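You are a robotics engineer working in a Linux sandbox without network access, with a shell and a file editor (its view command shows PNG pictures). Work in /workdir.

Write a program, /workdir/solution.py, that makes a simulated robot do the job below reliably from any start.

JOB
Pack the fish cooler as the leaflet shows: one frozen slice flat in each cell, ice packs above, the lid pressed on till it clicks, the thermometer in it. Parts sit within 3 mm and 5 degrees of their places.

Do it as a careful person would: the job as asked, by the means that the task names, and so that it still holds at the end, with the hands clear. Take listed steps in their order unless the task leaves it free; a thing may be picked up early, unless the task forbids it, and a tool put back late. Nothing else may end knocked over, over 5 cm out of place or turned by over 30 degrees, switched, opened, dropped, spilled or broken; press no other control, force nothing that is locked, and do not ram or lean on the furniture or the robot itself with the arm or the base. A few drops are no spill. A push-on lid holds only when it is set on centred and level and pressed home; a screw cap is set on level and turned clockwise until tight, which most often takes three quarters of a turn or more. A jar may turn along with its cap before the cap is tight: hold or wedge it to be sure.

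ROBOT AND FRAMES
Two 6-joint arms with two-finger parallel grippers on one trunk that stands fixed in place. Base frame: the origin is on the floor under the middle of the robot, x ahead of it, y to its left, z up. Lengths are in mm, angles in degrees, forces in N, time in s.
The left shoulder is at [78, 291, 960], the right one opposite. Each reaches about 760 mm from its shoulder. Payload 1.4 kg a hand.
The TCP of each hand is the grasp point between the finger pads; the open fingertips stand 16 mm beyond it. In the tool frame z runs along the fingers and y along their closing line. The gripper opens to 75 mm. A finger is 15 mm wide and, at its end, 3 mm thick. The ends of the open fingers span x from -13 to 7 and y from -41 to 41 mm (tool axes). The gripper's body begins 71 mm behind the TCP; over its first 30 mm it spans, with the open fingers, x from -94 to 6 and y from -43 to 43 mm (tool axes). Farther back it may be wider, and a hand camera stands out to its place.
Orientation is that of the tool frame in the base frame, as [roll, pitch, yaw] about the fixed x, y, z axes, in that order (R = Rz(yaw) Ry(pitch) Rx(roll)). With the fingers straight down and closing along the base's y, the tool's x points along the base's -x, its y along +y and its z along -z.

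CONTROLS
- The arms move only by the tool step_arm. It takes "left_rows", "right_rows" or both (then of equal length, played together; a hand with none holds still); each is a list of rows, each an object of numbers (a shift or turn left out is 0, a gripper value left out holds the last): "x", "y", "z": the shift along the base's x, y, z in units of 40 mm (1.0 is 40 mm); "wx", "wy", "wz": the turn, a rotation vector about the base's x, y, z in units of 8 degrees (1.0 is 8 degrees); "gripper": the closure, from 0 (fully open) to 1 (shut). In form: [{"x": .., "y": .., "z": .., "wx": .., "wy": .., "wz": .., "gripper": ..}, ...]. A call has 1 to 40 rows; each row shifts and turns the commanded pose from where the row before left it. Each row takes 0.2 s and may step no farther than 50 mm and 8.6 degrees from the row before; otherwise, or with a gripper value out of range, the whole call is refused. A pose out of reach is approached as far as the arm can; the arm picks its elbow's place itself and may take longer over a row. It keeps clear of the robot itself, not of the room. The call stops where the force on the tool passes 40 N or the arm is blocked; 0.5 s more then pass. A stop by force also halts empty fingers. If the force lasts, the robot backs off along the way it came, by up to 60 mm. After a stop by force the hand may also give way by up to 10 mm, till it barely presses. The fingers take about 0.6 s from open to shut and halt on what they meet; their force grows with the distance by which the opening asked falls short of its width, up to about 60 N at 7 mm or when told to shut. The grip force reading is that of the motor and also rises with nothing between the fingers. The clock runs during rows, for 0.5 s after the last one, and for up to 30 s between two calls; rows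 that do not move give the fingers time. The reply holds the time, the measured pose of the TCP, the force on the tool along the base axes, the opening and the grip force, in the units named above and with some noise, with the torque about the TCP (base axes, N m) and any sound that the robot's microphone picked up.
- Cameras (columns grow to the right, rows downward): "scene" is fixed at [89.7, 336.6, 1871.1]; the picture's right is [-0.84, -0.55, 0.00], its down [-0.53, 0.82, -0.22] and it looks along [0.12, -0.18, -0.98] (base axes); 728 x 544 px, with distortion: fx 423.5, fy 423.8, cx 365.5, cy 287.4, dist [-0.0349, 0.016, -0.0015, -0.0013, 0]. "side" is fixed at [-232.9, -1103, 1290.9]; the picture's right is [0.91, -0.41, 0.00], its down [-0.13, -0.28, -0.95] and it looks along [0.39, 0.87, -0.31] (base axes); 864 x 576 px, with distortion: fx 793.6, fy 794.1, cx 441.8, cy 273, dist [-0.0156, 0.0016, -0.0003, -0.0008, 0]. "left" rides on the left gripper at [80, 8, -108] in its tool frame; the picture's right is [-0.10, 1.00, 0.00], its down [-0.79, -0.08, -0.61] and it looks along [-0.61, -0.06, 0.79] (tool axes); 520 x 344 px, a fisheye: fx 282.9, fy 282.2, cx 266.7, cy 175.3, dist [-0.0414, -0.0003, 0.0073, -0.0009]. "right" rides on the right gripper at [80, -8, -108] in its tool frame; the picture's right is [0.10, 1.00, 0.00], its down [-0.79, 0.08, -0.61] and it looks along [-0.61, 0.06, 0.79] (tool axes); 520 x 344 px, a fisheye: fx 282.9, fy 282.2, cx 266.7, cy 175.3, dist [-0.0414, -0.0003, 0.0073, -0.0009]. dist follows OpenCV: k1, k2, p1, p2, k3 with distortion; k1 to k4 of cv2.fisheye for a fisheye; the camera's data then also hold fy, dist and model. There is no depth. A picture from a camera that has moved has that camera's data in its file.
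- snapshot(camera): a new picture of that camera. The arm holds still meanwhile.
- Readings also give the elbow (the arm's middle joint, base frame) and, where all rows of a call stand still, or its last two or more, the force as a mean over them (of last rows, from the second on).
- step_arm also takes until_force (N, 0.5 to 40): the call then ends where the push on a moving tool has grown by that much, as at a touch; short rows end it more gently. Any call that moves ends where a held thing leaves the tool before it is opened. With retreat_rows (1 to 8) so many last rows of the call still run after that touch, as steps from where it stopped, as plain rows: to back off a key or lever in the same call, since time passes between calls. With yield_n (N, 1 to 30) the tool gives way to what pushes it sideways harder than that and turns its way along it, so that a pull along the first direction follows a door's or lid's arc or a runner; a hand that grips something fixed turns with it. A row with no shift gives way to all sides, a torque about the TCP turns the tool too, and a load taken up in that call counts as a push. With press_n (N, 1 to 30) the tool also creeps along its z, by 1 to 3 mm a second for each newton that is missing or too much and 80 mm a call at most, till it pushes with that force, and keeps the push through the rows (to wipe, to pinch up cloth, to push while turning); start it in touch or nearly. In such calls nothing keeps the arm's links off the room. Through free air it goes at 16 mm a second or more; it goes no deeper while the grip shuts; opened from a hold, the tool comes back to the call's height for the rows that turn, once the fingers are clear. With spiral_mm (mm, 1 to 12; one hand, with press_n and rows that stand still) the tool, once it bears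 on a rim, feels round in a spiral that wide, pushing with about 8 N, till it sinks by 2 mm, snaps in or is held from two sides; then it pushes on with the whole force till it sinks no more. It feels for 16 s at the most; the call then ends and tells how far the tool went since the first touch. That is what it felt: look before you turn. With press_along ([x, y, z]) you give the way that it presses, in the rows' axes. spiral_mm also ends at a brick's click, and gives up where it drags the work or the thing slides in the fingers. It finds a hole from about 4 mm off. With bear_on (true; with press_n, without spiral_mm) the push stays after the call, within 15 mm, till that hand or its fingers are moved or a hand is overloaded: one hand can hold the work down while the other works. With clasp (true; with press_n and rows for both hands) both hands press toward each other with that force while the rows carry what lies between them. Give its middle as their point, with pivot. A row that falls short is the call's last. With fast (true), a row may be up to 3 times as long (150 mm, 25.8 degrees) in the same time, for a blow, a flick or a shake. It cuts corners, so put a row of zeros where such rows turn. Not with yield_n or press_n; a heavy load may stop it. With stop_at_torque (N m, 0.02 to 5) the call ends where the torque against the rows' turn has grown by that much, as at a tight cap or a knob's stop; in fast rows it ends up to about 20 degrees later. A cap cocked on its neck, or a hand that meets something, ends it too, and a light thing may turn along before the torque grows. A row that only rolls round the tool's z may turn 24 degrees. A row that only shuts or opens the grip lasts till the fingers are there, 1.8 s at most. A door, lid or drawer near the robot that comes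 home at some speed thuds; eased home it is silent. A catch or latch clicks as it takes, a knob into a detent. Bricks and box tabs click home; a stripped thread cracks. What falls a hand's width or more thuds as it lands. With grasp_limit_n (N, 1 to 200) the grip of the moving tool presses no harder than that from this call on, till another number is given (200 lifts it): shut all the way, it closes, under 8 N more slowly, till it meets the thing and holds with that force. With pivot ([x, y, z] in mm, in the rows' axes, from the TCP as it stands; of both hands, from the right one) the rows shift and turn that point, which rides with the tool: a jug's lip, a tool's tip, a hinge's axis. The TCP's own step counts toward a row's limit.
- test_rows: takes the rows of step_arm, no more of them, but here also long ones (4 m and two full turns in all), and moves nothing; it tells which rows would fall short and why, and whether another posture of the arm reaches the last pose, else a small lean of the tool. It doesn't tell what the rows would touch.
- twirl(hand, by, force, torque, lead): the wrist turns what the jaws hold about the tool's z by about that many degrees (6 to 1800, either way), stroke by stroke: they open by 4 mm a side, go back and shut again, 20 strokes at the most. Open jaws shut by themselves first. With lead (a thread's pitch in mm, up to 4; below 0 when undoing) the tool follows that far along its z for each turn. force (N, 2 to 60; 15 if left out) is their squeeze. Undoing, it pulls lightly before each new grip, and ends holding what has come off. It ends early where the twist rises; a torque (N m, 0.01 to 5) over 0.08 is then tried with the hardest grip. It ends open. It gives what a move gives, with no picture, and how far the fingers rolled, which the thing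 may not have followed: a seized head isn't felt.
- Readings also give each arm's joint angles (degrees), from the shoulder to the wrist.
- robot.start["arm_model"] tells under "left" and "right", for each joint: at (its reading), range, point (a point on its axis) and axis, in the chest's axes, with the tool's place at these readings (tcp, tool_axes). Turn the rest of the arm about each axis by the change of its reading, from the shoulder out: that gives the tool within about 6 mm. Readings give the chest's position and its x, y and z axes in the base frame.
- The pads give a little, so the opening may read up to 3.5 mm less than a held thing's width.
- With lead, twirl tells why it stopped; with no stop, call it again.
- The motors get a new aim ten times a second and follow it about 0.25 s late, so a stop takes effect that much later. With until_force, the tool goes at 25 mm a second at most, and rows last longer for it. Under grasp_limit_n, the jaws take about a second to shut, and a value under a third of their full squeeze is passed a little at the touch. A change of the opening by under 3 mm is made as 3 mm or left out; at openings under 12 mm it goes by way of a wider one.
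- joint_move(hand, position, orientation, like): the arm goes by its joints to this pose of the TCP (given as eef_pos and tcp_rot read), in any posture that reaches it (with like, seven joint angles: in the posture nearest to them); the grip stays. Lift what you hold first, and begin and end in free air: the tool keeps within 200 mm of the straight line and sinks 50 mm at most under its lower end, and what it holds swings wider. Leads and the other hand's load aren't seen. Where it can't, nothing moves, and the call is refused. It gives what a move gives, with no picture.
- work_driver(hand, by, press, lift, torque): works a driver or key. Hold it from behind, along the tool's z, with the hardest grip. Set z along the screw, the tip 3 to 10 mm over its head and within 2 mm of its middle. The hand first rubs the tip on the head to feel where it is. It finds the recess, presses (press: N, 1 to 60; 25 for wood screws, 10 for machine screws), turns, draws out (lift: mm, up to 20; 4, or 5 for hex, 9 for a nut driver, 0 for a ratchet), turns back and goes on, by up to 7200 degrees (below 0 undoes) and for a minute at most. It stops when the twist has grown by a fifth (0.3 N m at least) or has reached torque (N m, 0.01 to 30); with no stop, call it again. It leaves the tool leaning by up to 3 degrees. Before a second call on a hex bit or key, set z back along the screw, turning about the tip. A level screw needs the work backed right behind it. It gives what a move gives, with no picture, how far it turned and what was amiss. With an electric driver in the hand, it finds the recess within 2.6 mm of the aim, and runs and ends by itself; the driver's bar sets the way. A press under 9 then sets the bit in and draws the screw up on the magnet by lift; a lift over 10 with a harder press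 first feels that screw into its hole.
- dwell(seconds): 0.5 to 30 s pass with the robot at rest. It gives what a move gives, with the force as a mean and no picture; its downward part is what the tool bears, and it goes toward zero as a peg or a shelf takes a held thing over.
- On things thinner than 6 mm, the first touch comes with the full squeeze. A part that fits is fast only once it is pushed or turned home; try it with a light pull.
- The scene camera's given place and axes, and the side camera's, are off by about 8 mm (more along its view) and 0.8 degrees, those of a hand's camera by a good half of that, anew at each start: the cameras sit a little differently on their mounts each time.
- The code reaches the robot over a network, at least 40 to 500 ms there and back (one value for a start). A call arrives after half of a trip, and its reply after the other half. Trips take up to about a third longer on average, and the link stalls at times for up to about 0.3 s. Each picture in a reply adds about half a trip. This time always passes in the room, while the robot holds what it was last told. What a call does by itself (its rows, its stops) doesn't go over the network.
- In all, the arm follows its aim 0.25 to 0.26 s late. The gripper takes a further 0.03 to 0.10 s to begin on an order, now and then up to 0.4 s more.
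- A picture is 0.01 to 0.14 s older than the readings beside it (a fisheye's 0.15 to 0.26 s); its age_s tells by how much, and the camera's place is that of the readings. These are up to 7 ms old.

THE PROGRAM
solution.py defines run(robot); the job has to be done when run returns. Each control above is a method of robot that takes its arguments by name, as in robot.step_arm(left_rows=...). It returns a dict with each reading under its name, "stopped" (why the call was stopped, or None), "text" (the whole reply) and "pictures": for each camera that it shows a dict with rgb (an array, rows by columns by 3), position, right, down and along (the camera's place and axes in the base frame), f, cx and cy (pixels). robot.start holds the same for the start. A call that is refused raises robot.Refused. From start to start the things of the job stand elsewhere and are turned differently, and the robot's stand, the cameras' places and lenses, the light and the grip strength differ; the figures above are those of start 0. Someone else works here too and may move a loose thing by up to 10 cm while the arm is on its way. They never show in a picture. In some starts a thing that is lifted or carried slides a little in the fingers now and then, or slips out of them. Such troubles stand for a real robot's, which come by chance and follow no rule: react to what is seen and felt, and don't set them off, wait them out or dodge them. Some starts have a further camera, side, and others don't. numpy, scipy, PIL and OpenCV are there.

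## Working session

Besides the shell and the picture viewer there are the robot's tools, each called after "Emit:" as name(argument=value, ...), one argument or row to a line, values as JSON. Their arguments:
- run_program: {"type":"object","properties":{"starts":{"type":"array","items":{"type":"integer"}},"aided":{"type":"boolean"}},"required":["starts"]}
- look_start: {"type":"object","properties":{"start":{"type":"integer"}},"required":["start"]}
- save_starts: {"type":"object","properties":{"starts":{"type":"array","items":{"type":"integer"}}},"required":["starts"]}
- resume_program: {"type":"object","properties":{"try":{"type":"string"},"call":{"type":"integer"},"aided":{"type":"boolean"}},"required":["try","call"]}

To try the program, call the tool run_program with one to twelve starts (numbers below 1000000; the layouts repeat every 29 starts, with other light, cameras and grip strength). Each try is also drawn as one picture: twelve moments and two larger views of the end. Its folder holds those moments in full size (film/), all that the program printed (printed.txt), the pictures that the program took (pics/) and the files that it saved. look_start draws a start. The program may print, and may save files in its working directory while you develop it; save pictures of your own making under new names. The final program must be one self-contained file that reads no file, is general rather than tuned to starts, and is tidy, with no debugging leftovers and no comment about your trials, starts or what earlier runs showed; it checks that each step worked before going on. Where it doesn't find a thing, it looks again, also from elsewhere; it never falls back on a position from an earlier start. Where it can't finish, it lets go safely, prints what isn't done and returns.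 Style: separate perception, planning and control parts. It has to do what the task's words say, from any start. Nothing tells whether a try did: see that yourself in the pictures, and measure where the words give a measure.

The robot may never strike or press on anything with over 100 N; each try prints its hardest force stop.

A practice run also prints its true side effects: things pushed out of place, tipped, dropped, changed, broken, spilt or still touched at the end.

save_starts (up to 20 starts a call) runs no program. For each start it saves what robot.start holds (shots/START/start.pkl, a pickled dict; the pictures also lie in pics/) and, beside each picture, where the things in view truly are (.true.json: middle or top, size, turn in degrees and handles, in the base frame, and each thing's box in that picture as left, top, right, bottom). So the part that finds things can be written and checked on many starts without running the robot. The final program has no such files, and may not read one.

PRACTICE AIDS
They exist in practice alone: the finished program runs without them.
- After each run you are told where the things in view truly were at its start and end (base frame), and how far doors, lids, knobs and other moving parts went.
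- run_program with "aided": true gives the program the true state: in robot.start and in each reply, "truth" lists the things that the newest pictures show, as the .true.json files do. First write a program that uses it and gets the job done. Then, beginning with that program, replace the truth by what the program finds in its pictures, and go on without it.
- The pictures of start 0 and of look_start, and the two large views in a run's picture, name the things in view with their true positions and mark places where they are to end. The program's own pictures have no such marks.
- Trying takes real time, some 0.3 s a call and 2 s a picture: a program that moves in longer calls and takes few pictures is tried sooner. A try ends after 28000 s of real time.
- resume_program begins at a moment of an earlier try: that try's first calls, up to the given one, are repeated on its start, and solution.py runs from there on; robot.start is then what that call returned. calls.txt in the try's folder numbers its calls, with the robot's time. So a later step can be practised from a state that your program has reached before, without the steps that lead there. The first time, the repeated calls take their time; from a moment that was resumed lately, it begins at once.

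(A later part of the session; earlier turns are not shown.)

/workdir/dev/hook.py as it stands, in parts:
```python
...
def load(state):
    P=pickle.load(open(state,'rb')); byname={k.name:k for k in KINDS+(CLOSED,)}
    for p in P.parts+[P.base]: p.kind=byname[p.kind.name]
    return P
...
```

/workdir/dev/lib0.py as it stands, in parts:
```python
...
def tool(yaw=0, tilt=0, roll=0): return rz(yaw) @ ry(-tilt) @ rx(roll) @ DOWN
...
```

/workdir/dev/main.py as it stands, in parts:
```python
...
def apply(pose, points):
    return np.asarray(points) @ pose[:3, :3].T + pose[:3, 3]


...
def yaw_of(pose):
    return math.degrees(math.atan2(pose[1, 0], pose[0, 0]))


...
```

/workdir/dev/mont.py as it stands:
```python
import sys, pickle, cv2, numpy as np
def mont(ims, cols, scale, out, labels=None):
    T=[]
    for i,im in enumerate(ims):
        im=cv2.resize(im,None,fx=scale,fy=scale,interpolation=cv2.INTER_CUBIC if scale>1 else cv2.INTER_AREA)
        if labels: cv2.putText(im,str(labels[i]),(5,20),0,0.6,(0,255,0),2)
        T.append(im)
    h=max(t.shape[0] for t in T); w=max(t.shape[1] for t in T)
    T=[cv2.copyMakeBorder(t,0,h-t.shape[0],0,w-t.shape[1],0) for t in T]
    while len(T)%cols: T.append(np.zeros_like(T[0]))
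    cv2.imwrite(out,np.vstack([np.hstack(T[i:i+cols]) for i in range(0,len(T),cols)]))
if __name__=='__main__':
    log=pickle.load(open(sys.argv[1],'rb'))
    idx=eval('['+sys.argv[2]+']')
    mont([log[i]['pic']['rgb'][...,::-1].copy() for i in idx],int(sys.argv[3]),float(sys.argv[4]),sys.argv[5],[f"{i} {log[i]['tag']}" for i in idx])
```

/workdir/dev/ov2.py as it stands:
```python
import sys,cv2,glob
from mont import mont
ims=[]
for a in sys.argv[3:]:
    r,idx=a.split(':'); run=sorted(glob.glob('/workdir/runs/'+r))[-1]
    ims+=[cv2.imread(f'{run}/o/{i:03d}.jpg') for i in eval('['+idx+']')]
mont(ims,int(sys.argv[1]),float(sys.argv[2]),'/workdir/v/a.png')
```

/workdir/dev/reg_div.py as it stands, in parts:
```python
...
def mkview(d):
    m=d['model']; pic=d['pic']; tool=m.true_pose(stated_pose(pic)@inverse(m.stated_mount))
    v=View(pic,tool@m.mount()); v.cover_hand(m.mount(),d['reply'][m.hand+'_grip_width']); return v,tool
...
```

Emit:
run_program(
  starts=[117,129,108,100,115,105,113,136],
  aided=true,
)

```text
start 117: the program ran to its end; ended at 1170 s after 865 calls; force stops 0; side effects: none; picture: runs/035_start117/film.png
truly, at the start (base frame, mm): blue cooler base middle [406.0, 290.0, 771.0], turned 172.0 degrees; long divider middle [332.0, 580.0, 756.0], turned -90.0 degrees; cross divider middle [292.0, 625.0, 765.0], turned -90.0 degrees; cross divider middle [252.0, 625.0, 765.0], turned -90.0 degrees; frozen fish slice middle [258.0, 89.0, 753.0], turned -86.0 degrees; frozen fish slice middle [262.0, 13.0, 753.0], turned -4.0 degrees; frozen fish slice middle [246.0, -95.0, 753.0], turned -91.0 degrees; frozen fish slice middle [340.0, 84.0, 753.0], turned -103.0 degrees; frozen fish slice middle [335.0, -8.0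, 753.0], turned -89.0 degrees; frozen fish slice middle [330.0, -99.0, 753.0], turned 82.0 degrees; ice pack middle [471.0, 76.0, 754.0], turned -94.0 degrees; ice pack middle [465.0, -16.0, 754.0], turned -94.0 degrees; ice pack middle [459.0, -107.0, 754.0], turned -94.0 degrees; round thermometer middle [272.0, 490.0, 761.0], turned -90.0 degrees; white cooler lid middle [460.0, 580.0, 762.0], turned -90.0 degrees; right fish tray middle [378.0, -10.0, 745.0], turned -94.0 degrees
truly, at the end (base frame, mm): blue cooler base middle [408.0, 290.0, 771.0], turned 172.0 degrees; long divider middle [408.0, 289.0, 764.0], turned 172.0 degrees; cross divider middle [447.0, 283.0, 773.0], turned -98.0 degrees; cross divider middle [369.0, 295.0, 773.0], turned -98.0 degrees; frozen fish slice middle [327.0, 263.0, 761.0], turned -8.0 degrees; frozen fish slice middle [489.0, 317.0, 761.0], turned -8.0 degrees; frozen fish slice middle [338.0, 338.0, 761.0], turned 172.0 degrees; frozen fish slice middle [414.0, 327.0, 761.0], turned 172.0 degrees; frozen fish slice middle [478.0, 242.0, 761.0], turned -9.0 degrees; frozen fish slice middle [402.0, 252.0, 761.0], turned 171.0 degrees; ice pack middle [484.0, 280.0, 786.0], turned -8.0 degrees; ice pack middle [409.0, 290.0, 786.0], turned -8.0 degrees; ice pack middle [333.0, 300.0, 786.0], turned -8.0 degrees; round thermometer middle [408.0, 290.0, 813.0], turned 172.0 degrees; white cooler lid middle [408.0, 290.0, 816.0], turned -8.0 degrees; left fish tray middle [392.0, 580.0, 752.0], turned -90.0 degrees
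LEFT []

start 129: the program ran to its end; ended at 1764 s after 1124 calls; force stops 0; side effects: none; picture: runs/035_start129/film.png
truly, at the start (base frame, mm): blue cooler base middle [476.0, 66.0, 771.0], turned -94.0 degrees; long divider middle [361.0, 411.0, 756.0], turned -91.0 degrees; cross divider middle [322.0, 457.0, 765.0], turned -91.0 degrees; cross divider middle [282.0, 458.0, 765.0], turned -91.0 degrees; frozen fish slice middle [311.0, -139.0, 753.0], turned -84.0 degrees; frozen fish slice middle [307.0, -231.0, 753.0], turned -98.0 degrees; frozen fish slice middle [304.0, -323.0, 753.0], turned -89.0 degrees; frozen fish slice middle [393.0, -142.0, 753.0], turned -101.0 degrees; frozen fish slice middle [381.0, -245.0, 753.0], turned -9.0 degrees; frozen fish slice middle [387.0, -325.0, 753.0], turned 84.0 degrees; ice pack middle [524.0, -147.0, 754.0], turned -92.0 degrees; ice pack middle [520.0, -239.0, 754.0], turned -92.0 degrees; ice pack middle [517.0, -330.0, 754.0], turned -92.0 degrees; round thermometer middle [299.0, 322.0, 761.0], turned -91.0 degrees; white cooler lid middle [489.0, 408.0, 762.0], turned -91.0 degrees; left fish tray middle [421.0, 409.0, 752.0], turned -91.0 degrees
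truly, at the end (base frame, mm): blue cooler base middle [464.0, 74.0, 771.0], turned -93.0 degrees; long divider middle [464.0, 73.0, 764.0], turned 87.0 degrees; cross divider middle [462.0, 35.0, 773.0], turned 177.0 degrees; cross divider middle [466.0, 111.0, 773.0], turned 177.0 degrees; frozen fish slice middle [506.0, 147.0, 761.0], turned -92.0 degrees; frozen fish slice middle [423.0, -1.0, 761.0], turned -93.0 degrees; frozen fish slice middle [429.0, 151.0, 761.0], turned -93.0 degrees; frozen fish slice middle [502.0, 71.0, 761.0], turned -94.0 degrees; frozen fish slice middle [427.0, 76.0, 761.0], turned -94.0 degrees; frozen fish slice middle [498.0, -5.0, 761.0], turned 87.0 degrees; ice pack middle [461.0, -2.0, 786.0], turned -93.0 degrees; ice pack middle [466.0, 150.0, 786.0], turned -93.0 degrees; ice pack middle [464.0, 75.0, 786.0], turned -93.0 degrees; round thermometer middle [464.0, 74.0, 813.0], turned -94.0 degrees; white cooler lid middle [464.0, 74.0, 816.0], turned -93.0 degrees; left fish tray middle [420.0, 409.0, 752.0], turned -91.0 degrees
Setback: the left hand was stopped (stopped in row 7 (left hand): the held thing left the tool; the commanded pose is now the measured one).
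LEFT []

start 108: the program ran to its end; ended at 1562 s after 1121 calls; force stops 0; side effects: none; picture: runs/035_start108/film.png
truly, at the start (base frame, mm): blue cooler base middle [569.0, 308.0, 771.0], turned -94.0 degrees; long divider middle [471.0, 606.0, 756.0], turned -88.0 degrees; cross divider middle [429.0, 649.0, 765.0], turned -88.0 degrees; cross divider middle [389.0, 648.0, 765.0], turned -88.0 degrees; frozen fish slice middle [402.0, 79.0, 753.0], turned -84.0 degrees; frozen fish slice middle [398.0, -13.0, 753.0], turned -98.0 degrees; frozen fish slice middle [395.0, -105.0, 753.0], turned -89.0 degrees; frozen fish slice middle [484.0, 76.0, 753.0], turned -101.0 degrees; frozen fish slice middle [481.0, -16.0, 753.0], turned -87.0 degrees; frozen fish slice middle [479.0, -107.0, 753.0], turned 84.0 degrees; ice pack middle [615.0, 72.0, 754.0], turned -92.0 degrees; ice pack middle [611.0, -20.0, 754.0], turned -92.0 degrees; ice pack middle [608.0, -112.0, 754.0], turned -92.0 degrees; round thermometer middle [415.0, 513.0, 761.0], turned -88.0 degrees; white cooler lid middle [599.0, 611.0, 762.0], turned -88.0 degrees; left fish tray middle [531.0, 609.0, 752.0], turned -88.0 degrees
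truly, at the end (base frame, mm): blue cooler base middle [530.0, 308.0, 771.0], turned -93.0 degrees; long divider middle [530.0, 308.0, 764.0], turned -93.0 degrees; cross divider middle [532.0, 347.0, 773.0], turned 177.0 degrees; cross divider middle [528.0, 269.0, 773.0], turned 177.0 degrees; frozen fish slice middle [493.0, 309.0, 761.0], turned -94.0 degrees; frozen fish slice middle [488.0, 235.0, 761.0], turned -94.0 degrees; frozen fish slice middle [568.0, 306.0, 761.0], turned -93.0 degrees; frozen fish slice middle [496.0, 387.0, 761.0], turned -93.0 degrees; frozen fish slice middle [564.0, 231.0, 761.0], turned -92.0 degrees; frozen fish slice middle [573.0, 383.0, 761.0], turned 87.0 degrees; ice pack middle [525.0, 233.0, 786.0], turned -94.0 degrees; ice pack middle [531.0, 309.0, 786.0], turned -93.0 degrees; ice pack middle [535.0, 384.0, 786.0], turned -93.0 degrees; round thermometer middle [530.0, 308.0, 813.0], turned -93.0 degrees; white cooler lid middle [530.0, 308.0, 816.0], turned -93.0 degrees; left fish tray middle [531.0, 612.0, 752.0], turned -88.0 degrees
Setback: the long divider is not seen in the fingers.
Setback: the long divider is not seen in the fingers.
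Setback: the long divider is not seen in the fingers.
Setback: the long divider is not seen in the fingers.
Setback: the cross divider is not where it was.
Setback: the left hand was stopped (stopped in row 8 (left hand): the held thing left the tool; the commanded pose is now the measured one).
LEFT []

start 100: the program ran to its end; ended at 1669 s after 1001 calls; force stops 0; side effects: none; picture: runs/035_start100/film.png
truly, at the start (base frame, mm): blue cooler base middle [476.0, 66.0, 771.0], turned -94.0 degrees; long divider middle [361.0, 411.0, 756.0], turned -91.0 degrees; cross divider middle [322.0, 457.0, 765.0], turned -91.0 degrees; cross divider middle [282.0, 458.0, 765.0], turned -91.0 degrees; frozen fish slice middle [311.0, -139.0, 753.0], turned -84.0 degrees; frozen fish slice middle [307.0, -231.0, 753.0], turned -98.0 degrees; frozen fish slice middle [304.0, -323.0, 753.0], turned -89.0 degrees; frozen fish slice middle [393.0, -142.0, 753.0], turned -101.0 degrees; frozen fish slice middle [381.0, -245.0, 753.0], turned -9.0 degrees; frozen fish slice middle [387.0, -325.0, 753.0], turned 84.0 degrees; ice pack middle [524.0, -147.0, 754.0], turned -92.0 degrees; ice pack middle [520.0, -239.0, 754.0], turned -92.0 degrees; ice pack middle [517.0, -330.0, 754.0], turned -92.0 degrees; round thermometer middle [299.0, 322.0, 761.0], turned -91.0 degrees; white cooler lid middle [489.0, 408.0, 762.0], turned -91.0 degrees; left fish tray middle [421.0, 409.0, 752.0], turned -91.0 degrees
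truly, at the end (base frame, mm): blue cooler base middle [475.0, 69.0, 771.0], turned -94.0 degrees; long divider middle [475.0, 68.0, 764.0], turned 86.0 degrees; cross divider middle [477.0, 108.0, 773.0], turned 176.0 degrees; cross divider middle [472.0, 29.0, 773.0], turned 176.0 degrees; frozen fish slice middle [517.0, 142.0, 761.0], turned -93.0 degrees; frozen fish slice middle [432.0, -5.0, 761.0], turned -94.0 degrees; frozen fish slice middle [442.0, 146.0, 761.0], turned -94.0 degrees; frozen fish slice middle [513.0, 67.0, 761.0], turned -94.0 degrees; frozen fish slice middle [436.0, 71.0, 761.0], turned -94.0 degrees; frozen fish slice middle [507.0, -9.0, 761.0], turned 86.0 degrees; ice pack middle [470.0, -7.0, 786.0], turned -93.0 degrees; ice pack middle [474.0, 69.0, 786.0], turned -94.0 degrees; ice pack middle [479.0, 145.0, 786.0], turned -94.0 degrees; round thermometer middle [476.0, 68.0, 814.0], turned -96.0 degrees; white cooler lid middle [475.0, 68.0, 817.0], turned -94.0 degrees; left fish tray middle [419.0, 409.0, 752.0], turned -91.0 degrees
LEFT []

start 115: the program ran to its end; ended at 1286 s after 956 calls; force stops 0; side effects: none; picture: runs/035_start115/film.png
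truly, at the start (base frame, mm): blue cooler base middle [372.0, 135.0, 771.0], turned -86.0 degrees; long divider middle [273.0, 463.0, 756.0], turned -90.0 degrees; cross divider middle [233.0, 508.0, 765.0], turned -90.0 degrees; cross divider middle [193.0, 508.0, 765.0], turned -90.0 degrees; frozen fish slice middle [194.0, -109.0, 753.0], turned -79.0 degrees; frozen fish slice middle [198.0, -201.0, 753.0], turned -93.0 degrees; frozen fish slice middle [211.0, -276.0, 753.0], turned -167.0 degrees; frozen fish slice middle [277.0, -105.0, 753.0], turned -96.0 degrees; frozen fish slice middle [281.0, -197.0, 753.0], turned -82.0 degrees; frozen fish slice middle [286.0, -289.0, 753.0], turned 89.0 degrees; ice pack middle [407.0, -99.0, 754.0], turned -87.0 degrees; ice pack middle [411.0, -191.0, 754.0], turned -87.0 degrees; ice pack middle [416.0, -283.0, 754.0], turned -87.0 degrees; round thermometer middle [213.0, 373.0, 761.0], turned -90.0 degrees; white cooler lid middle [401.0, 463.0, 762.0], turned -90.0 degrees; left fish tray middle [333.0, 463.0, 752.0], turned -90.0 degrees
truly, at the end (base frame, mm): blue cooler base middle [372.0, 137.0, 771.0], turned -87.0 degrees; long divider middle [372.0, 137.0, 764.0], turned 93.0 degrees; cross divider middle [375.0, 99.0, 773.0], turned -177.0 degrees; cross divider middle [369.0, 175.0, 773.0], turned -177.0 degrees; frozen fish slice middle [329.0, 210.0, 761.0], turned -87.0 degrees; frozen fish slice middle [410.0, 140.0, 761.0], turned -87.0 degrees; frozen fish slice middle [406.0, 214.0, 761.0], turned -87.0 degrees; frozen fish slice middle [335.0, 135.0, 761.0], turned -86.0 degrees; frozen fish slice middle [414.0, 63.0, 761.0], turned -87.0 degrees; frozen fish slice middle [339.0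, 59.0, 761.0], turned 93.0 degrees; ice pack middle [369.0, 214.0, 786.0], turned -87.0 degrees; ice pack middle [371.0, 138.0, 786.0], turned -87.0 degrees; ice pack middle [377.0, 60.0, 786.0], turned -87.0 degrees; round thermometer middle [372.0, 138.0, 813.0], turned -89.0 degrees; white cooler lid middle [372.0, 137.0, 816.0], turned -87.0 degrees; left fish tray middle [333.0, 463.0, 752.0], turned -90.0 degrees
LEFT []

start 105: the program ran to its end; ended at 1471 s after 1175 calls; force stops 0; side effects: none; picture: runs/035_start105/film.png
truly, at the start (base frame, mm): blue cooler base middle [565.0, 230.0, 771.0], turned -90.0 degrees; long divider middle [471.0, 529.0, 756.0], turned -87.0 degrees; cross divider middle [429.0, 572.0, 765.0], turned -87.0 degrees; cross divider middle [389.0, 570.0, 765.0], turned -87.0 degrees; frozen fish slice middle [404.0, 16.0, 753.0], turned -82.0 degrees; frozen fish slice middle [404.0, -76.0, 753.0], turned -96.0 degrees; frozen fish slice middle [404.0, -168.0, 753.0], turned -87.0 degrees; frozen fish slice middle [487.0, 16.0, 753.0], turned -99.0 degrees; frozen fish slice middle [487.0, -76.0, 753.0], turned -85.0 degrees; frozen fish slice middle [488.0, -168.0, 753.0], turned 86.0 degrees; ice pack middle [617.0, 16.0, 754.0], turned -90.0 degrees; ice pack middle [617.0, -76.0, 754.0], turned -90.0 degrees; ice pack middle [617.0, -168.0, 754.0], turned -90.0 degrees; round thermometer middle [417.0, 436.0, 761.0], turned -87.0 degrees; white cooler lid middle [599.0, 537.0, 762.0], turned -87.0 degrees; left fish tray middle [531.0, 533.0, 752.0], turned -87.0 degrees
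truly, at the end (base frame, mm): blue cooler base middle [547.0, 233.0, 771.0], turned -90.0 degrees; long divider middle [547.0, 233.0, 764.0], turned -90.0 degrees; cross divider middle [547.0, 272.0, 773.0], turned -180.0 degrees; cross divider middle [547.0, 195.0, 773.0], turned -180.0 degrees; frozen fish slice middle [510.0, 157.0, 761.0], turned -90.0 degrees; frozen fish slice middle [510.0, 233.0, 761.0], turned -91.0 degrees; frozen fish slice middle [585.0, 309.0, 761.0], turned -90.0 degrees; frozen fish slice middle [508.0, 309.0, 761.0], turned -90.0 degrees; frozen fish slice middle [585.0, 232.0, 761.0], turned -90.0 degrees; frozen fish slice middle [587.0, 157.0, 761.0], turned 89.0 degrees; ice pack middle [547.0, 158.0, 786.0], turned -90.0 degrees; ice pack middle [548.0, 233.0, 786.0], turned -90.0 degrees; ice pack middle [548.0, 309.0, 786.0], turned -90.0 degrees; round thermometer middle [547.0, 233.0, 814.0], turned -89.0 degrees; white cooler lid middle [548.0, 233.0, 817.0], turned -90.0 degrees; left fish tray middle [532.0, 533.0, 752.0], turned -87.0 degrees
Setback: the right hand does not see the parts where the fixed camera does.
LEFT []

start 113: the program ran to its end; ended at 1767 s after 1215 calls; force stops 0; side effects: none; picture: runs/035_start113/film.png
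truly, at the start (base frame, mm): blue cooler base middle [576.0, 71.0, 771.0], turned -88.0 degrees; long divider middle [471.0, 376.0, 756.0], turned -86.0 degrees; cross divider middle [428.0, 418.0, 765.0], turned -86.0 degrees; cross divider middle [388.0, 416.0, 765.0], turned -86.0 degrees; frozen fish slice middle [406.0, -130.0, 753.0], turned -84.0 degrees; frozen fish slice middle [403.0, -222.0, 753.0], turned -98.0 degrees; frozen fish slice middle [399.0, -314.0, 753.0], turned -89.0 degrees; frozen fish slice middle [489.0, -133.0, 753.0], turned -101.0 degrees; frozen fish slice middle [486.0, -225.0, 753.0], turned -87.0 degrees; frozen fish slice middle [483.0, -316.0, 753.0], turned 84.0 degrees; ice pack middle [619.0, -137.0, 754.0], turned -92.0 degrees; ice pack middle [616.0, -229.0, 754.0], turned -92.0 degrees; ice pack middle [613.0, -321.0, 754.0], turned -92.0 degrees; round thermometer middle [417.0, 282.0, 761.0], turned -86.0 degrees; white cooler lid middle [599.0, 384.0, 762.0], turned -86.0 degrees; right fish tray middle [529.0, -226.0, 745.0], turned -92.0 degrees
truly, at the end (base frame, mm): blue cooler base middle [495.0, 80.0, 771.0], turned -87.0 degrees; long divider middle [495.0, 80.0, 764.0], turned -87.0 degrees; cross divider middle [498.0, 43.0, 773.0], turned -177.0 degrees; cross divider middle [493.0, 119.0, 773.0], turned -177.0 degrees; frozen fish slice middle [536.0, 6.0, 761.0], turned -85.0 degrees; frozen fish slice middle [530.0, 157.0, 761.0], turned -88.0 degrees; frozen fish slice middle [462.0, 3.0, 761.0], turned -87.0 degrees; frozen fish slice middle [534.0, 82.0, 761.0], turned -87.0 degrees; frozen fish slice middle [457.0, 78.0, 761.0], turned -87.0 degrees; frozen fish slice middle [455.0, 156.0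, 761.0], turned 92.0 degrees; ice pack middle [497.0, 5.0, 786.0], turned -88.0 degrees; ice pack middle [491.0, 157.0, 786.0], turned -87.0 degrees; ice pack middle [494.0, 81.0, 786.0], turned -88.0 degrees; round thermometer middle [496.0, 80.0, 814.0], turned -88.0 degrees; white cooler lid middle [495.0, 80.0, 817.0], turned -88.0 degrees; left fish tray middle [531.0, 380.0, 752.0], turned -86.0 degrees
LEFT []

start 136: the program ran to its end; ended at 879 s after 500 calls; force stops 0; side effects: none; picture: runs/035_start136/film.png
truly, at the start (base frame, mm): blue cooler base middle [442.0, 167.0, 771.0], turned -90.0 degrees; long divider middle [312.0, 508.0, 756.0], turned -90.0 degrees; cross divider middle [272.0, 553.0, 765.0], turned -90.0 degrees; cross divider middle [232.0, 552.0, 765.0], turned -90.0 degrees; frozen fish slice middle [250.0, -54.0, 753.0], turned -81.0 degrees; frozen fish slice middle [252.0, -145.0, 753.0], turned -95.0 degrees; frozen fish slice middle [260.0, -211.0, 753.0], turned -90.0 degrees; frozen fish slice middle [333.0, -52.0, 753.0], turned -98.0 degrees; frozen fish slice middle [335.0, -144.0, 753.0], turned -84.0 degrees; frozen fish slice middle [337.0, -235.0, 753.0], turned 87.0 degrees; ice pack middle [463.0, -49.0, 754.0], turned -89.0 degrees; ice pack middle [465.0, -141.0, 754.0], turned -89.0 degrees; ice pack middle [467.0, -233.0, 754.0], turned -89.0 degrees; round thermometer middle [252.0, 417.0, 761.0], turned -90.0 degrees; white cooler lid middle [440.0, 508.0, 762.0], turned -90.0 degrees; right fish tray middle [378.0, -142.0, 745.0], turned -89.0 degrees
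truly, at the end (base frame, mm): blue cooler base middle [442.0, 169.0, 771.0], turned -91.0 degrees; long divider middle [442.0, 170.0, 764.0], turned 89.0 degrees; cross divider middle [253.0, 546.0, 753.0], turned -90.0 degrees; cross divider middle [442.0, 131.0, 773.0], turned 179.0 degrees; frozen fish slice middle [250.0, -54.0, 753.0], turned -81.0 degrees; frozen fish slice middle [252.0, -145.0, 753.0], turned -95.0 degrees; frozen fish slice middle [260.0, -211.0, 753.0], turned -90.0 degrees; frozen fish slice middle [333.0, -52.0, 753.0], turned -98.0 degrees; frozen fish slice middle [335.0, -144.0, 753.0], turned -84.0 degrees; frozen fish slice middle [337.0, -235.0, 753.0], turned 87.0 degrees; ice pack middle [463.0, -49.0, 754.0], turned -89.0 degrees; ice pack middle [465.0, -141.0, 754.0], turned -89.0 degrees; ice pack middle [467.0, -233.0, 754.0], turned -89.0 degrees; round thermometer middle [251.0, 417.0, 761.0], turned -90.0 degrees; white cooler lid middle [439.0, 508.0, 762.0], turned -90.0 degrees; right fish tray middle [378.0, -142.0, 745.0], turned -89.0 degrees
Setback: the long divider does not go down into its place.
Setback: the cross divider does not go down into its place.
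Setback: the cross divider does not go down into its place.
Setback: the cross divider does not go down into its place.
Setback: the cross divider does not go down into its place.
Setback: the cross divider is not where it was.
Setback: there is no cross divider within reach.
ABORTED after too many setbacks
```

```bash
cd /workdir/dev; grep -E 'CAL|cal ' ../runs/035_start136/log.txt | cut -c1-150 | tail -12;  awk '/MOVE long/{n++} n>=1' ../runs/035_start136/log.txt | grep -v '      p ' | grep -v settle | cut -c1-140 | head -120
```

```text
[22/63s] CAL right [ 0.4 -1.2 -0.2  1.1 -0.3  6.   0.8  1.2  2.2 -1.1 -1.4 -2.   0.1  0.5  0.1 27.4  8.5 -1.6]
[25/74s]    cal True 698/707 s2.4
[27/81s]    cal True 534/537 s2.2
[29/86s]    cal True 409/409 s1.7
[31/92s]    cal True 353/353 s1.7
[33/97s]    cal True 523/523 s4.3
[35/101s]    cal True 520/520 s4.5
[37/107s]    cal True 82/88 s1.5
[39/112s]    cal True 88/88 s1.7
[41/118s]    cal True 153/153 s2.8
[43/123s]    cal True 721/725 s2.0
[43/123s] CAL left [-0.1 -1.1 -0.6  2.5 -1.9  2.1  0.8  1.4  4.8  3.8 -1.8 -4.7 -0.7 -0.   0.2 20.7 10.7 -1.2]
[53/151s] MOVE long divider left tilt 0 cost 2.0 (327.7 519.3 744.0 y91.1 l0.0) -> (0.0 0.0 12.0 y180.0 l0.0) seat 0
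[54/154s]    grip 22 -> 21.5 0.2
[56/157s] PIC 24 left take_hold
[56/157s]    ends -2.25
[56/157s]    refit long divider m118/118/118 s0.3 (331.3 516.9 745.3 y90.6 l0.3) d[-2.4 -3.5  1.3 -0.1 -0.3 -0.6]
[59/161s] PIC 25 left take_hold
[59/161s]    refit long divider m73/82/118 s0.4 (331.9 517.2 745.8 y90.5 l0.2) d[ 0.2 -0.7  0.5  0.1  0.1 -0.1]
[65/170s]    lower 4 [ 0.7  0.5  0.3  0.1 -0.3 -0.1] lag 0.6 [-0.1, -0.1, 1.0]
[69/177s]    grip 0 -> 2.2 35.2
[72/188s] PIC 26 left place
[72/188s]    ends 1.75
[72/188s]    load m24/24/118 s0.4 [1.9 0.2 0.  0.2 0.  0.3]
[72/188s]    refit base m182/182/182 s0.7 (465.8 176.3 740.5 y90.2 l0.1) d[-1.2 -1.8  0.5  0.1  0.  -0.2]
[74/193s]    lower 1 [ 1.  -0.5  0.1 -0.2  0.2  0.1] lag 1.2 [-0.8, -0.2, 0.9]
[77/196s] PIC 27 left place
[77/196s]    load m24/24/118 s0.5 [ 0.   0.2 -0.  -0.   0.   0.1]
[77/196s]    refit base m117/117/182 s0.9 (465.7 177.9 740.2 y90.5 l0.2) d[ 1.6  0.  -0.4  0.   0.1  0.3]
[83/205s]    lower 3 [ 0.1 -0.4  1.6 -0.   0.   0. ] lag 1.6 [-0.3, 0.3, -0.1]
[84/205s] PIC 28 left place
[84/205s]    refit base m102/102/182 s0.3 (466.2 177.6 740.2 y90.4 l0.2) d[-0.4 -0.4 -0.   0.  -0.  -0.1]
[93/218s]    lower 6 [ -1.2  -0.8 -21.2  -0.5   0.5   0.1] lag 13.4 [0.5, -1.4, 5.5]
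[93/218s] SETBACK the long divider does not go down into its place
[95/221s] PIC 29 left place
[95/221s]    load m24/24/118 s0.7 [ 0.   0.1  0.   0.1 -0.   0.2]
[95/221s]    refit base m182/182/182 s0.5 (465.5 176.7 740.4 y90.2 l0.1) d[-0.8  0.7  0.2 -0.1 -0.1 -0.2]
[106/237s]    lower 9 [-1.6  1.3 -3.9  0.2  0.4 -0. ] lag 16.8 [-1.4, -0.1, 11.0]
[107/238s]    PRESS 24 clicks 0 (386.3 231.6 825.7 y89.6 l179.8) -> (386.5 232.2 825.0 y89.7 l179.9)
[112/247s]    lower 1 [ 0.1 -0.   0.2 -0.1  0.2  0.1] lag 2.3 [0.0, 0.3, 0.4]
[113/247s] PIC 30 left place
[113/247s]    load m22/22/118 s0.5 [ 0.2 -0.4 -0.  -0.1 -0.  -0.6]
[113/247s]    refit base m116/116/182 s0.8 (465.7 178.2 740.0 y90.4 l0.2) d[ 1.5 -0.1 -0.3  0.   0.1  0.2]
[116/252s]    lower 2 [-1.4 -0.3 -0.1 -0.1  0.2 -0.2] lag 3.0 [-0.5, 1.3, 0.9]
[118/254s] PIC 31 left place
[118/254s]    refit base m101/101/182 s0.3 (465.9 178.0 740.2 y90.3 l0.2) d[-0.2 -0.3  0.2  0.  -0.  -0.1]
[133/274s]    lower 11 [-0.2 -0.2 -7.4  0.   0.1 -0.1] lag 17.1 [0.0, -1.0, 9.7]
[135/277s]    PRESS 25 clicks 0 (465.9 234.9 781.5 y90.4 l179.8) -> (465.9 235.5 780.1 y90.6 l179.6)
[138/282s]    grip 13 -> 13.1 0.1
[139/284s] STATE 139 long divider
[140/286s]    grip 75 -> 75.0 0.0
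[142/288s] PIC 32 left examine
[142/288s]    refit base m152/152/182 s1.2 (464.8 179.2 739.4 y90.4 l0.3) d[ 1.2  1.1 -0.9  0.1 -0.3  0. ]
[142/288s]    ends None
[142/288s]    refit long divider m101/110/118 s0.6 (464.1 179.2 751.4 y89.5 l0.3) d[ 0.   0.7  0.  -0.   0.  -0.9]
[142/288s]   SEAT long divider [0. 0.] [ 0.   0.7  0.  -0.   0.  -0.9] truth [ 0. -2. 12.  0.]
[142/288s] STATE 142 cross divider
[142/288s] MOVE cross divider left tilt 0 cost 1.5 (286.7 560.6 751.7 y-89.8 l0.1) -> (-38.5 0.0 12.0 y90.0 l0.0) seat 0
[143/292s]    grip 22 -> 22.0 0.0
[145/300s] PIC 33 left take_hold
[145/300s]    refit cross divider m69/78/78 s0.4 (288.4 561.3 752.2 y-89.1 l0.1) d[-0.7  1.8  0.5 -0.  -0.   0.7]
[148/304s] PIC 34 left take_hold
[148/304s]    ends -0.75
[148/304s]    refit cross divider m69/78/78 s0.1 (288.9 562.1 752.5 y-89.2 l0.1) d[-0.8  0.5  0.3 -0.  -0.  -0.1]
[153/311s]    lower 4 [ 0.5 -0.1  0.2  0.1  0.1 -0. ] lag -0.3 [0.4, 0.7, 0.3]
[155/314s]    grip 0 -> 2.0 35.7
[158/322s] PIC 35 left place
[158/322s]    ends 1.75
[158/322s]    load m24/24/78 s0.2 [ 1.7 -0.6 -0.   0.1  0.   0.2]
[158/322s]    refit base m181/181/182 s1.3 (462.1 178.3 739.3 y90.1 l0.4) d[-0.9  2.7 -0.1  0.1  0.4 -0.2]
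[161/328s]    lower 2 [ 0.3 -1.2  1.7 -0.1 -0.2  0.1] lag 0.8 [0.4, -0.1, 0.8]
[164/331s] PIC 36 left place
[164/331s]    ends 0.75
[164/331s]    load m24/24/78 s0.2 [ 0.7 -0.1 -0.   0.2  0.   0.2]
[164/331s]    refit base m154/154/182 s0.6 (463.4 178.5 739.7 y90.3 l0.4) d[ 0.2 -1.2  0.4 -0.  -0.1  0.2]
[172/342s]    lower 7 [  0.5  -0.5 -39.2  -0.1  -0.3   0. ] lag 10.8 [-2.9, 0.5, 1.3]
[172/342s] SETBACK the cross divider does not go down into its place
[174/345s] PIC 37 left place
[174/345s]    load m24/24/78 s0.2 [-0.6  0.1  0.   0.2  0.   0.1]
[174/345s]    refit base m181/181/182 s0.7 (462.1 178.2 739.7 y90.2 l0.5) d[-0.3  1.2 -0.   0.1  0.2 -0.1]
[182/359s]    lower 6 [ -2.8   0.3 -16.    0.    0.7   0.1] lag 10.5 [-0.6, 0.2, 4.4]
[185/363s]    PRESS 24 clicks 0 (450.0 297.5 855.2 y179.6 l179.7) -> (449.8 297.8 851.1 y179.6 l179.6)
[195/379s]    lower 6 [-0.6 -0.2 -0.2 -0.3  0.3  0.1] lag 12.7 [-1.0, 0.2, 3.2]
[196/379s] PIC 38 left place
[196/379s]    ends -2.0
[196/379s]    load m22/22/78 s0.3 [-2.1 -0.2  0.  -0.2  0.  -0.3]
[196/379s]    refit base m155/155/182 s1.0 (463.1 177.0 738.8 y90.1 l0.4) d[-1.3 -1.  -0.9 -0.1 -0.1 -0.1]
[209/397s]    lower 9 [  4.    0.4 -29.5   0.2   0.1   0.1] lag 17.7 [1.1, -0.8, 9.5]
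[209/397s] SETBACK the cross divider does not go down into its place
[211/400s] PIC 39 left place
[211/400s]    ends -6.5
[211/400s]    load m18/20/78 s0.6 [-6.7  0.  -0.   0.1  0.  -0.8]
[211/400s]    refit base m181/181/182 s0.7 (462.7 178.8 739.3 y90.1 l0.5) d[1.9 0.4 0.5 0.1 0.1 0.1]
[217/411s]    lower 4 [ -4.2  -0.3 -29.7   0.1   1.    0. ] lag 13.3 [1.6, 0.6, 5.9]
[221/416s]    PRESS 24 clicks 0 (443.0 298.2 868.4 y-179.3 l179.5) -> (451.6 299.3 852.0 y-179.4 l177.4)
[231/432s]    lower 6 [-0.6 -0.1 -0.4  0.   0.1 -0.1] lag 10.4 [-1.1, 1.0, 3.9]
[232/432s] PIC 40 left place
[232/432s]    ends 7.75
[232/432s]    load m24/24/78 s1.0 [ 8.   0.1  0.  -0.1 -0.   0.9]
[232/432s]    refit base m150/150/182 s0.8 (463.6 177.7 739.4 y90.1 l0.3) d[-1.1 -0.8  0.1 -0.2 -0.1  0. ]
[243/448s]    lower 4 [ -1.8   0.8 -51.8   0.3   0.7  -0. ] lag 16.6 [-1.8, 0.4, 6.1]
[243/448s] SETBACK the cross divider does not go down into its place
[245/451s] PIC 41 left place
[245/451s]    ends 3.25
[245/451s]    load m22/24/78 s0.8 [ 2.9 -0.1  0.  -0.2  0.   0.7]
[245/451s]    refit base m177/177/182 s0.7 (462.5 178.7 739.6 y90.2 l0.5) d[1.  1.1 0.3 0.2 0.1 0. ]
[251/461s]    lower 5 [  0.8   0.7 -24.9  -0.    0.1   0. ] lag 11.0 [-2.2, 0.7, 4.1]
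[255/467s]    PRESS 24 clicks 0 (448.8 297.7 864.0 y179.2 l179.6) -> (449.7 297.9 851.6 y179.2 l179.9)
[261/477s]    lower 2 [-0.  -0.7 -0.5  0.   0.2  0. ] lag 4.6 [-0.8, -0.1, 1.6]
[262/477s] PIC 42 left place
[262/477s]    ends -4.5
[262/477s]    load m22/22/78 s0.3 [-4.7  0.2 -0.   0.3  0.  -0.7]
[262/477s]    refit base m155/155/182 s0.8 (463.4 177.8 739.6 y90.2 l0.3) d[-1.  -0.9 -0.  -0.1 -0.1 -0. ]
[278/500s]    lower 9 [  4.7  -0.5 -29.    0.2   0.    0. ] lag 16.2 [-2.2, 0.4, 6.7]
[278/500s] SETBACK the cross divider does not go down into its place
[280/505s] PIC 43 left put_down
[280/505s]    ends -6.75
[280/505s]    load m19/20/78 s0.3 [-6.9  0.2 -0.   0.2  0.  -0.9]
[292/522s]    lower 5 [-2.3 -9.7 -9.7 -0.7  0.3  0.1] lag 21.4 [-2.5, 0.7, 12.7]
[304/539s]    lower 5 [ -1.1  -1.9 -10.7  -0.3   0.4  -0. ] lag 14.2 [-0.1, 1.5, 9.0]
[312/550s]    lower 4 [ -0.6  -2.6 -16.3  -0.4   0.5  -0. ] lag 13.2 [0.3, 1.7, 6.6]
[323/565s]    lower 4 [ -0.5  -0.6 -15.1  -0.    0.1   0.1] lag 13.0 [0.6, 2.9, 8.1]
[334/580s]    lower 4 [  0.4  -0.3 -14.6  -0.1   0.2   0.1] lag 11.8 [-1.4, -0.6, 7.3]
[345/595s]    lower 4 [ -1.   -0.9 -15.   -0.2   0.3  -0. ] lag 14.9 [-0.7, 1.3, 11.1]
[356/610s]    lower 4 [ -0.6  -0.7 -15.1  -0.2   0.1   0.1] lag 13.2 [-1.0, -1.6, 9.4]
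[358/612s]    grip 14 -> 13.9 0.1
[359/615s] STATE 359 cross divider
[359/615s] MOVE cross divider left tilt 8 cost 1.5 (250.6 564.7 740.4 y-89.6 l0.2) -> (-38.5 0.0 12.0 y90.0 l0.0) seat 0
[360/616s]    grip 22 -> 21.8 0.1
[362/618s] PIC 44 left take_hold
[362/618s]    ends -12.0
[362/618s]    refit cross divider m17/24/78 s0.1 (243.6 576.7 740.4 y-89.4 l0.0) d[-12.   -6.9  -0.1   0.2   0.    0.2]
```

```bash
cd /workdir/dev; python3 ov2.py 2 1 035_start136:26,28,32,35; python3 - <<'EOF'
import pickle,numpy as np
from reg_div import *
for n in (26,27,28,29,30,31,32,35,36):
    d=pickle.load(open(f'../runs/035_start136/raw/{n:03d}.pkl','rb')); v,tool=mkview(d)
    print(n,[(t['name'][:5],t['centre'],t['yaw']) for t in d['truth'] if 'divider' in t['name'] or 'base' in t['name']], d['load'] and (apply(tool@d['load'][1],(0,0,12))-d['base'][:3,3]-(0,0,31),round(yaw_of(tool@d['load'][1]),1),round(yaw_of(d['base']),1)))
EOF
```

```text
26 [('blue ', [442.0, 167.0, 771.0], -90.0), ('long ', [283.0, 174.0, 875.0], 90.0), ('cross', [272.0, 553.0, 765.0], -90.0), ('cross', [232.0, 552.0, 765.0], -90.0)] (array([-157.8,    6.3,  107.9]), -89.4, 90.4)
27 [('blue ', [442.0, 167.0, 771.0], -90.0), ('long ', [444.0, 165.0, 819.0], 89.0), ('cross', [272.0, 553.0, 765.0], -90.0), ('cross', [232.0, 552.0, 765.0], -90.0)] (array([ 2.4,  0.2, 50.7]), -89.9, 90.2)
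28 [('blue ', [442.0, 168.0, 771.0], -90.0), ('long ', [443.0, 168.0, 794.0], 90.0), ('cross', [272.0, 553.0, 765.0], -90.0), ('cross', [232.0, 552.0, 765.0], -90.0)] (array([ 1.8,  1. , 25.1]), -89.4, 90.5)
29 [('blue ', [442.0, 168.0, 771.0], -90.0), ('long ', [287.0, 174.0, 871.0], 89.0), ('cross', [272.0, 553.0, 765.0], -90.0), ('cross', [232.0, 552.0, 765.0], -90.0)] (array([-156. ,    3.6,  108.8]), -89.9, 90.4)
30 [('blue ', [442.0, 168.0, 771.0], -90.0), ('long ', [443.0, 166.0, 821.0], 89.0), ('cross', [272.0, 553.0, 765.0], -90.0), ('cross', [232.0, 552.0, 765.0], -90.0)] (array([ 1.7,  0.8, 50.4]), -89.9, 90.2)
31 [('blue ', [442.0, 168.0, 771.0], -90.0), ('long ', [445.0, 169.0, 796.0], 90.0), ('cross', [272.0, 553.0, 765.0], -90.0), ('cross', [232.0, 552.0, 765.0], -90.0)] (array([ 2.8,  1.3, 25.8]), -89.3, 90.4)
32 [('blue ', [442.0, 168.0, 771.0], -90.0), ('long ', [444.0, 168.0, 776.0], 90.0), ('cross', [272.0, 553.0, 765.0], -90.0), ('cross', [232.0, 552.0, 765.0], -90.0)] None
35 [('blue ', [442.0, 168.0, 771.0], -90.0), ('long ', [444.0, 168.0, 776.0], 90.0), ('cross', [403.0, 10.0, 878.0], -180.0), ('cross', [232.0, 552.0, 765.0], -90.0)] (array([ -40.5, -159.3,  109. ]), -179.3, 90.4)
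36 [('blue ', [442.0, 168.0, 771.0], -90.0), ('long ', [444.0, 168.0, 776.0], 90.0), ('cross', [444.0, 129.0, 820.0], 179.0), ('cross', [232.0, 552.0, 765.0], -90.0)] (array([  1.7, -38.4,  50.6]), -180.0, 90.1)
```

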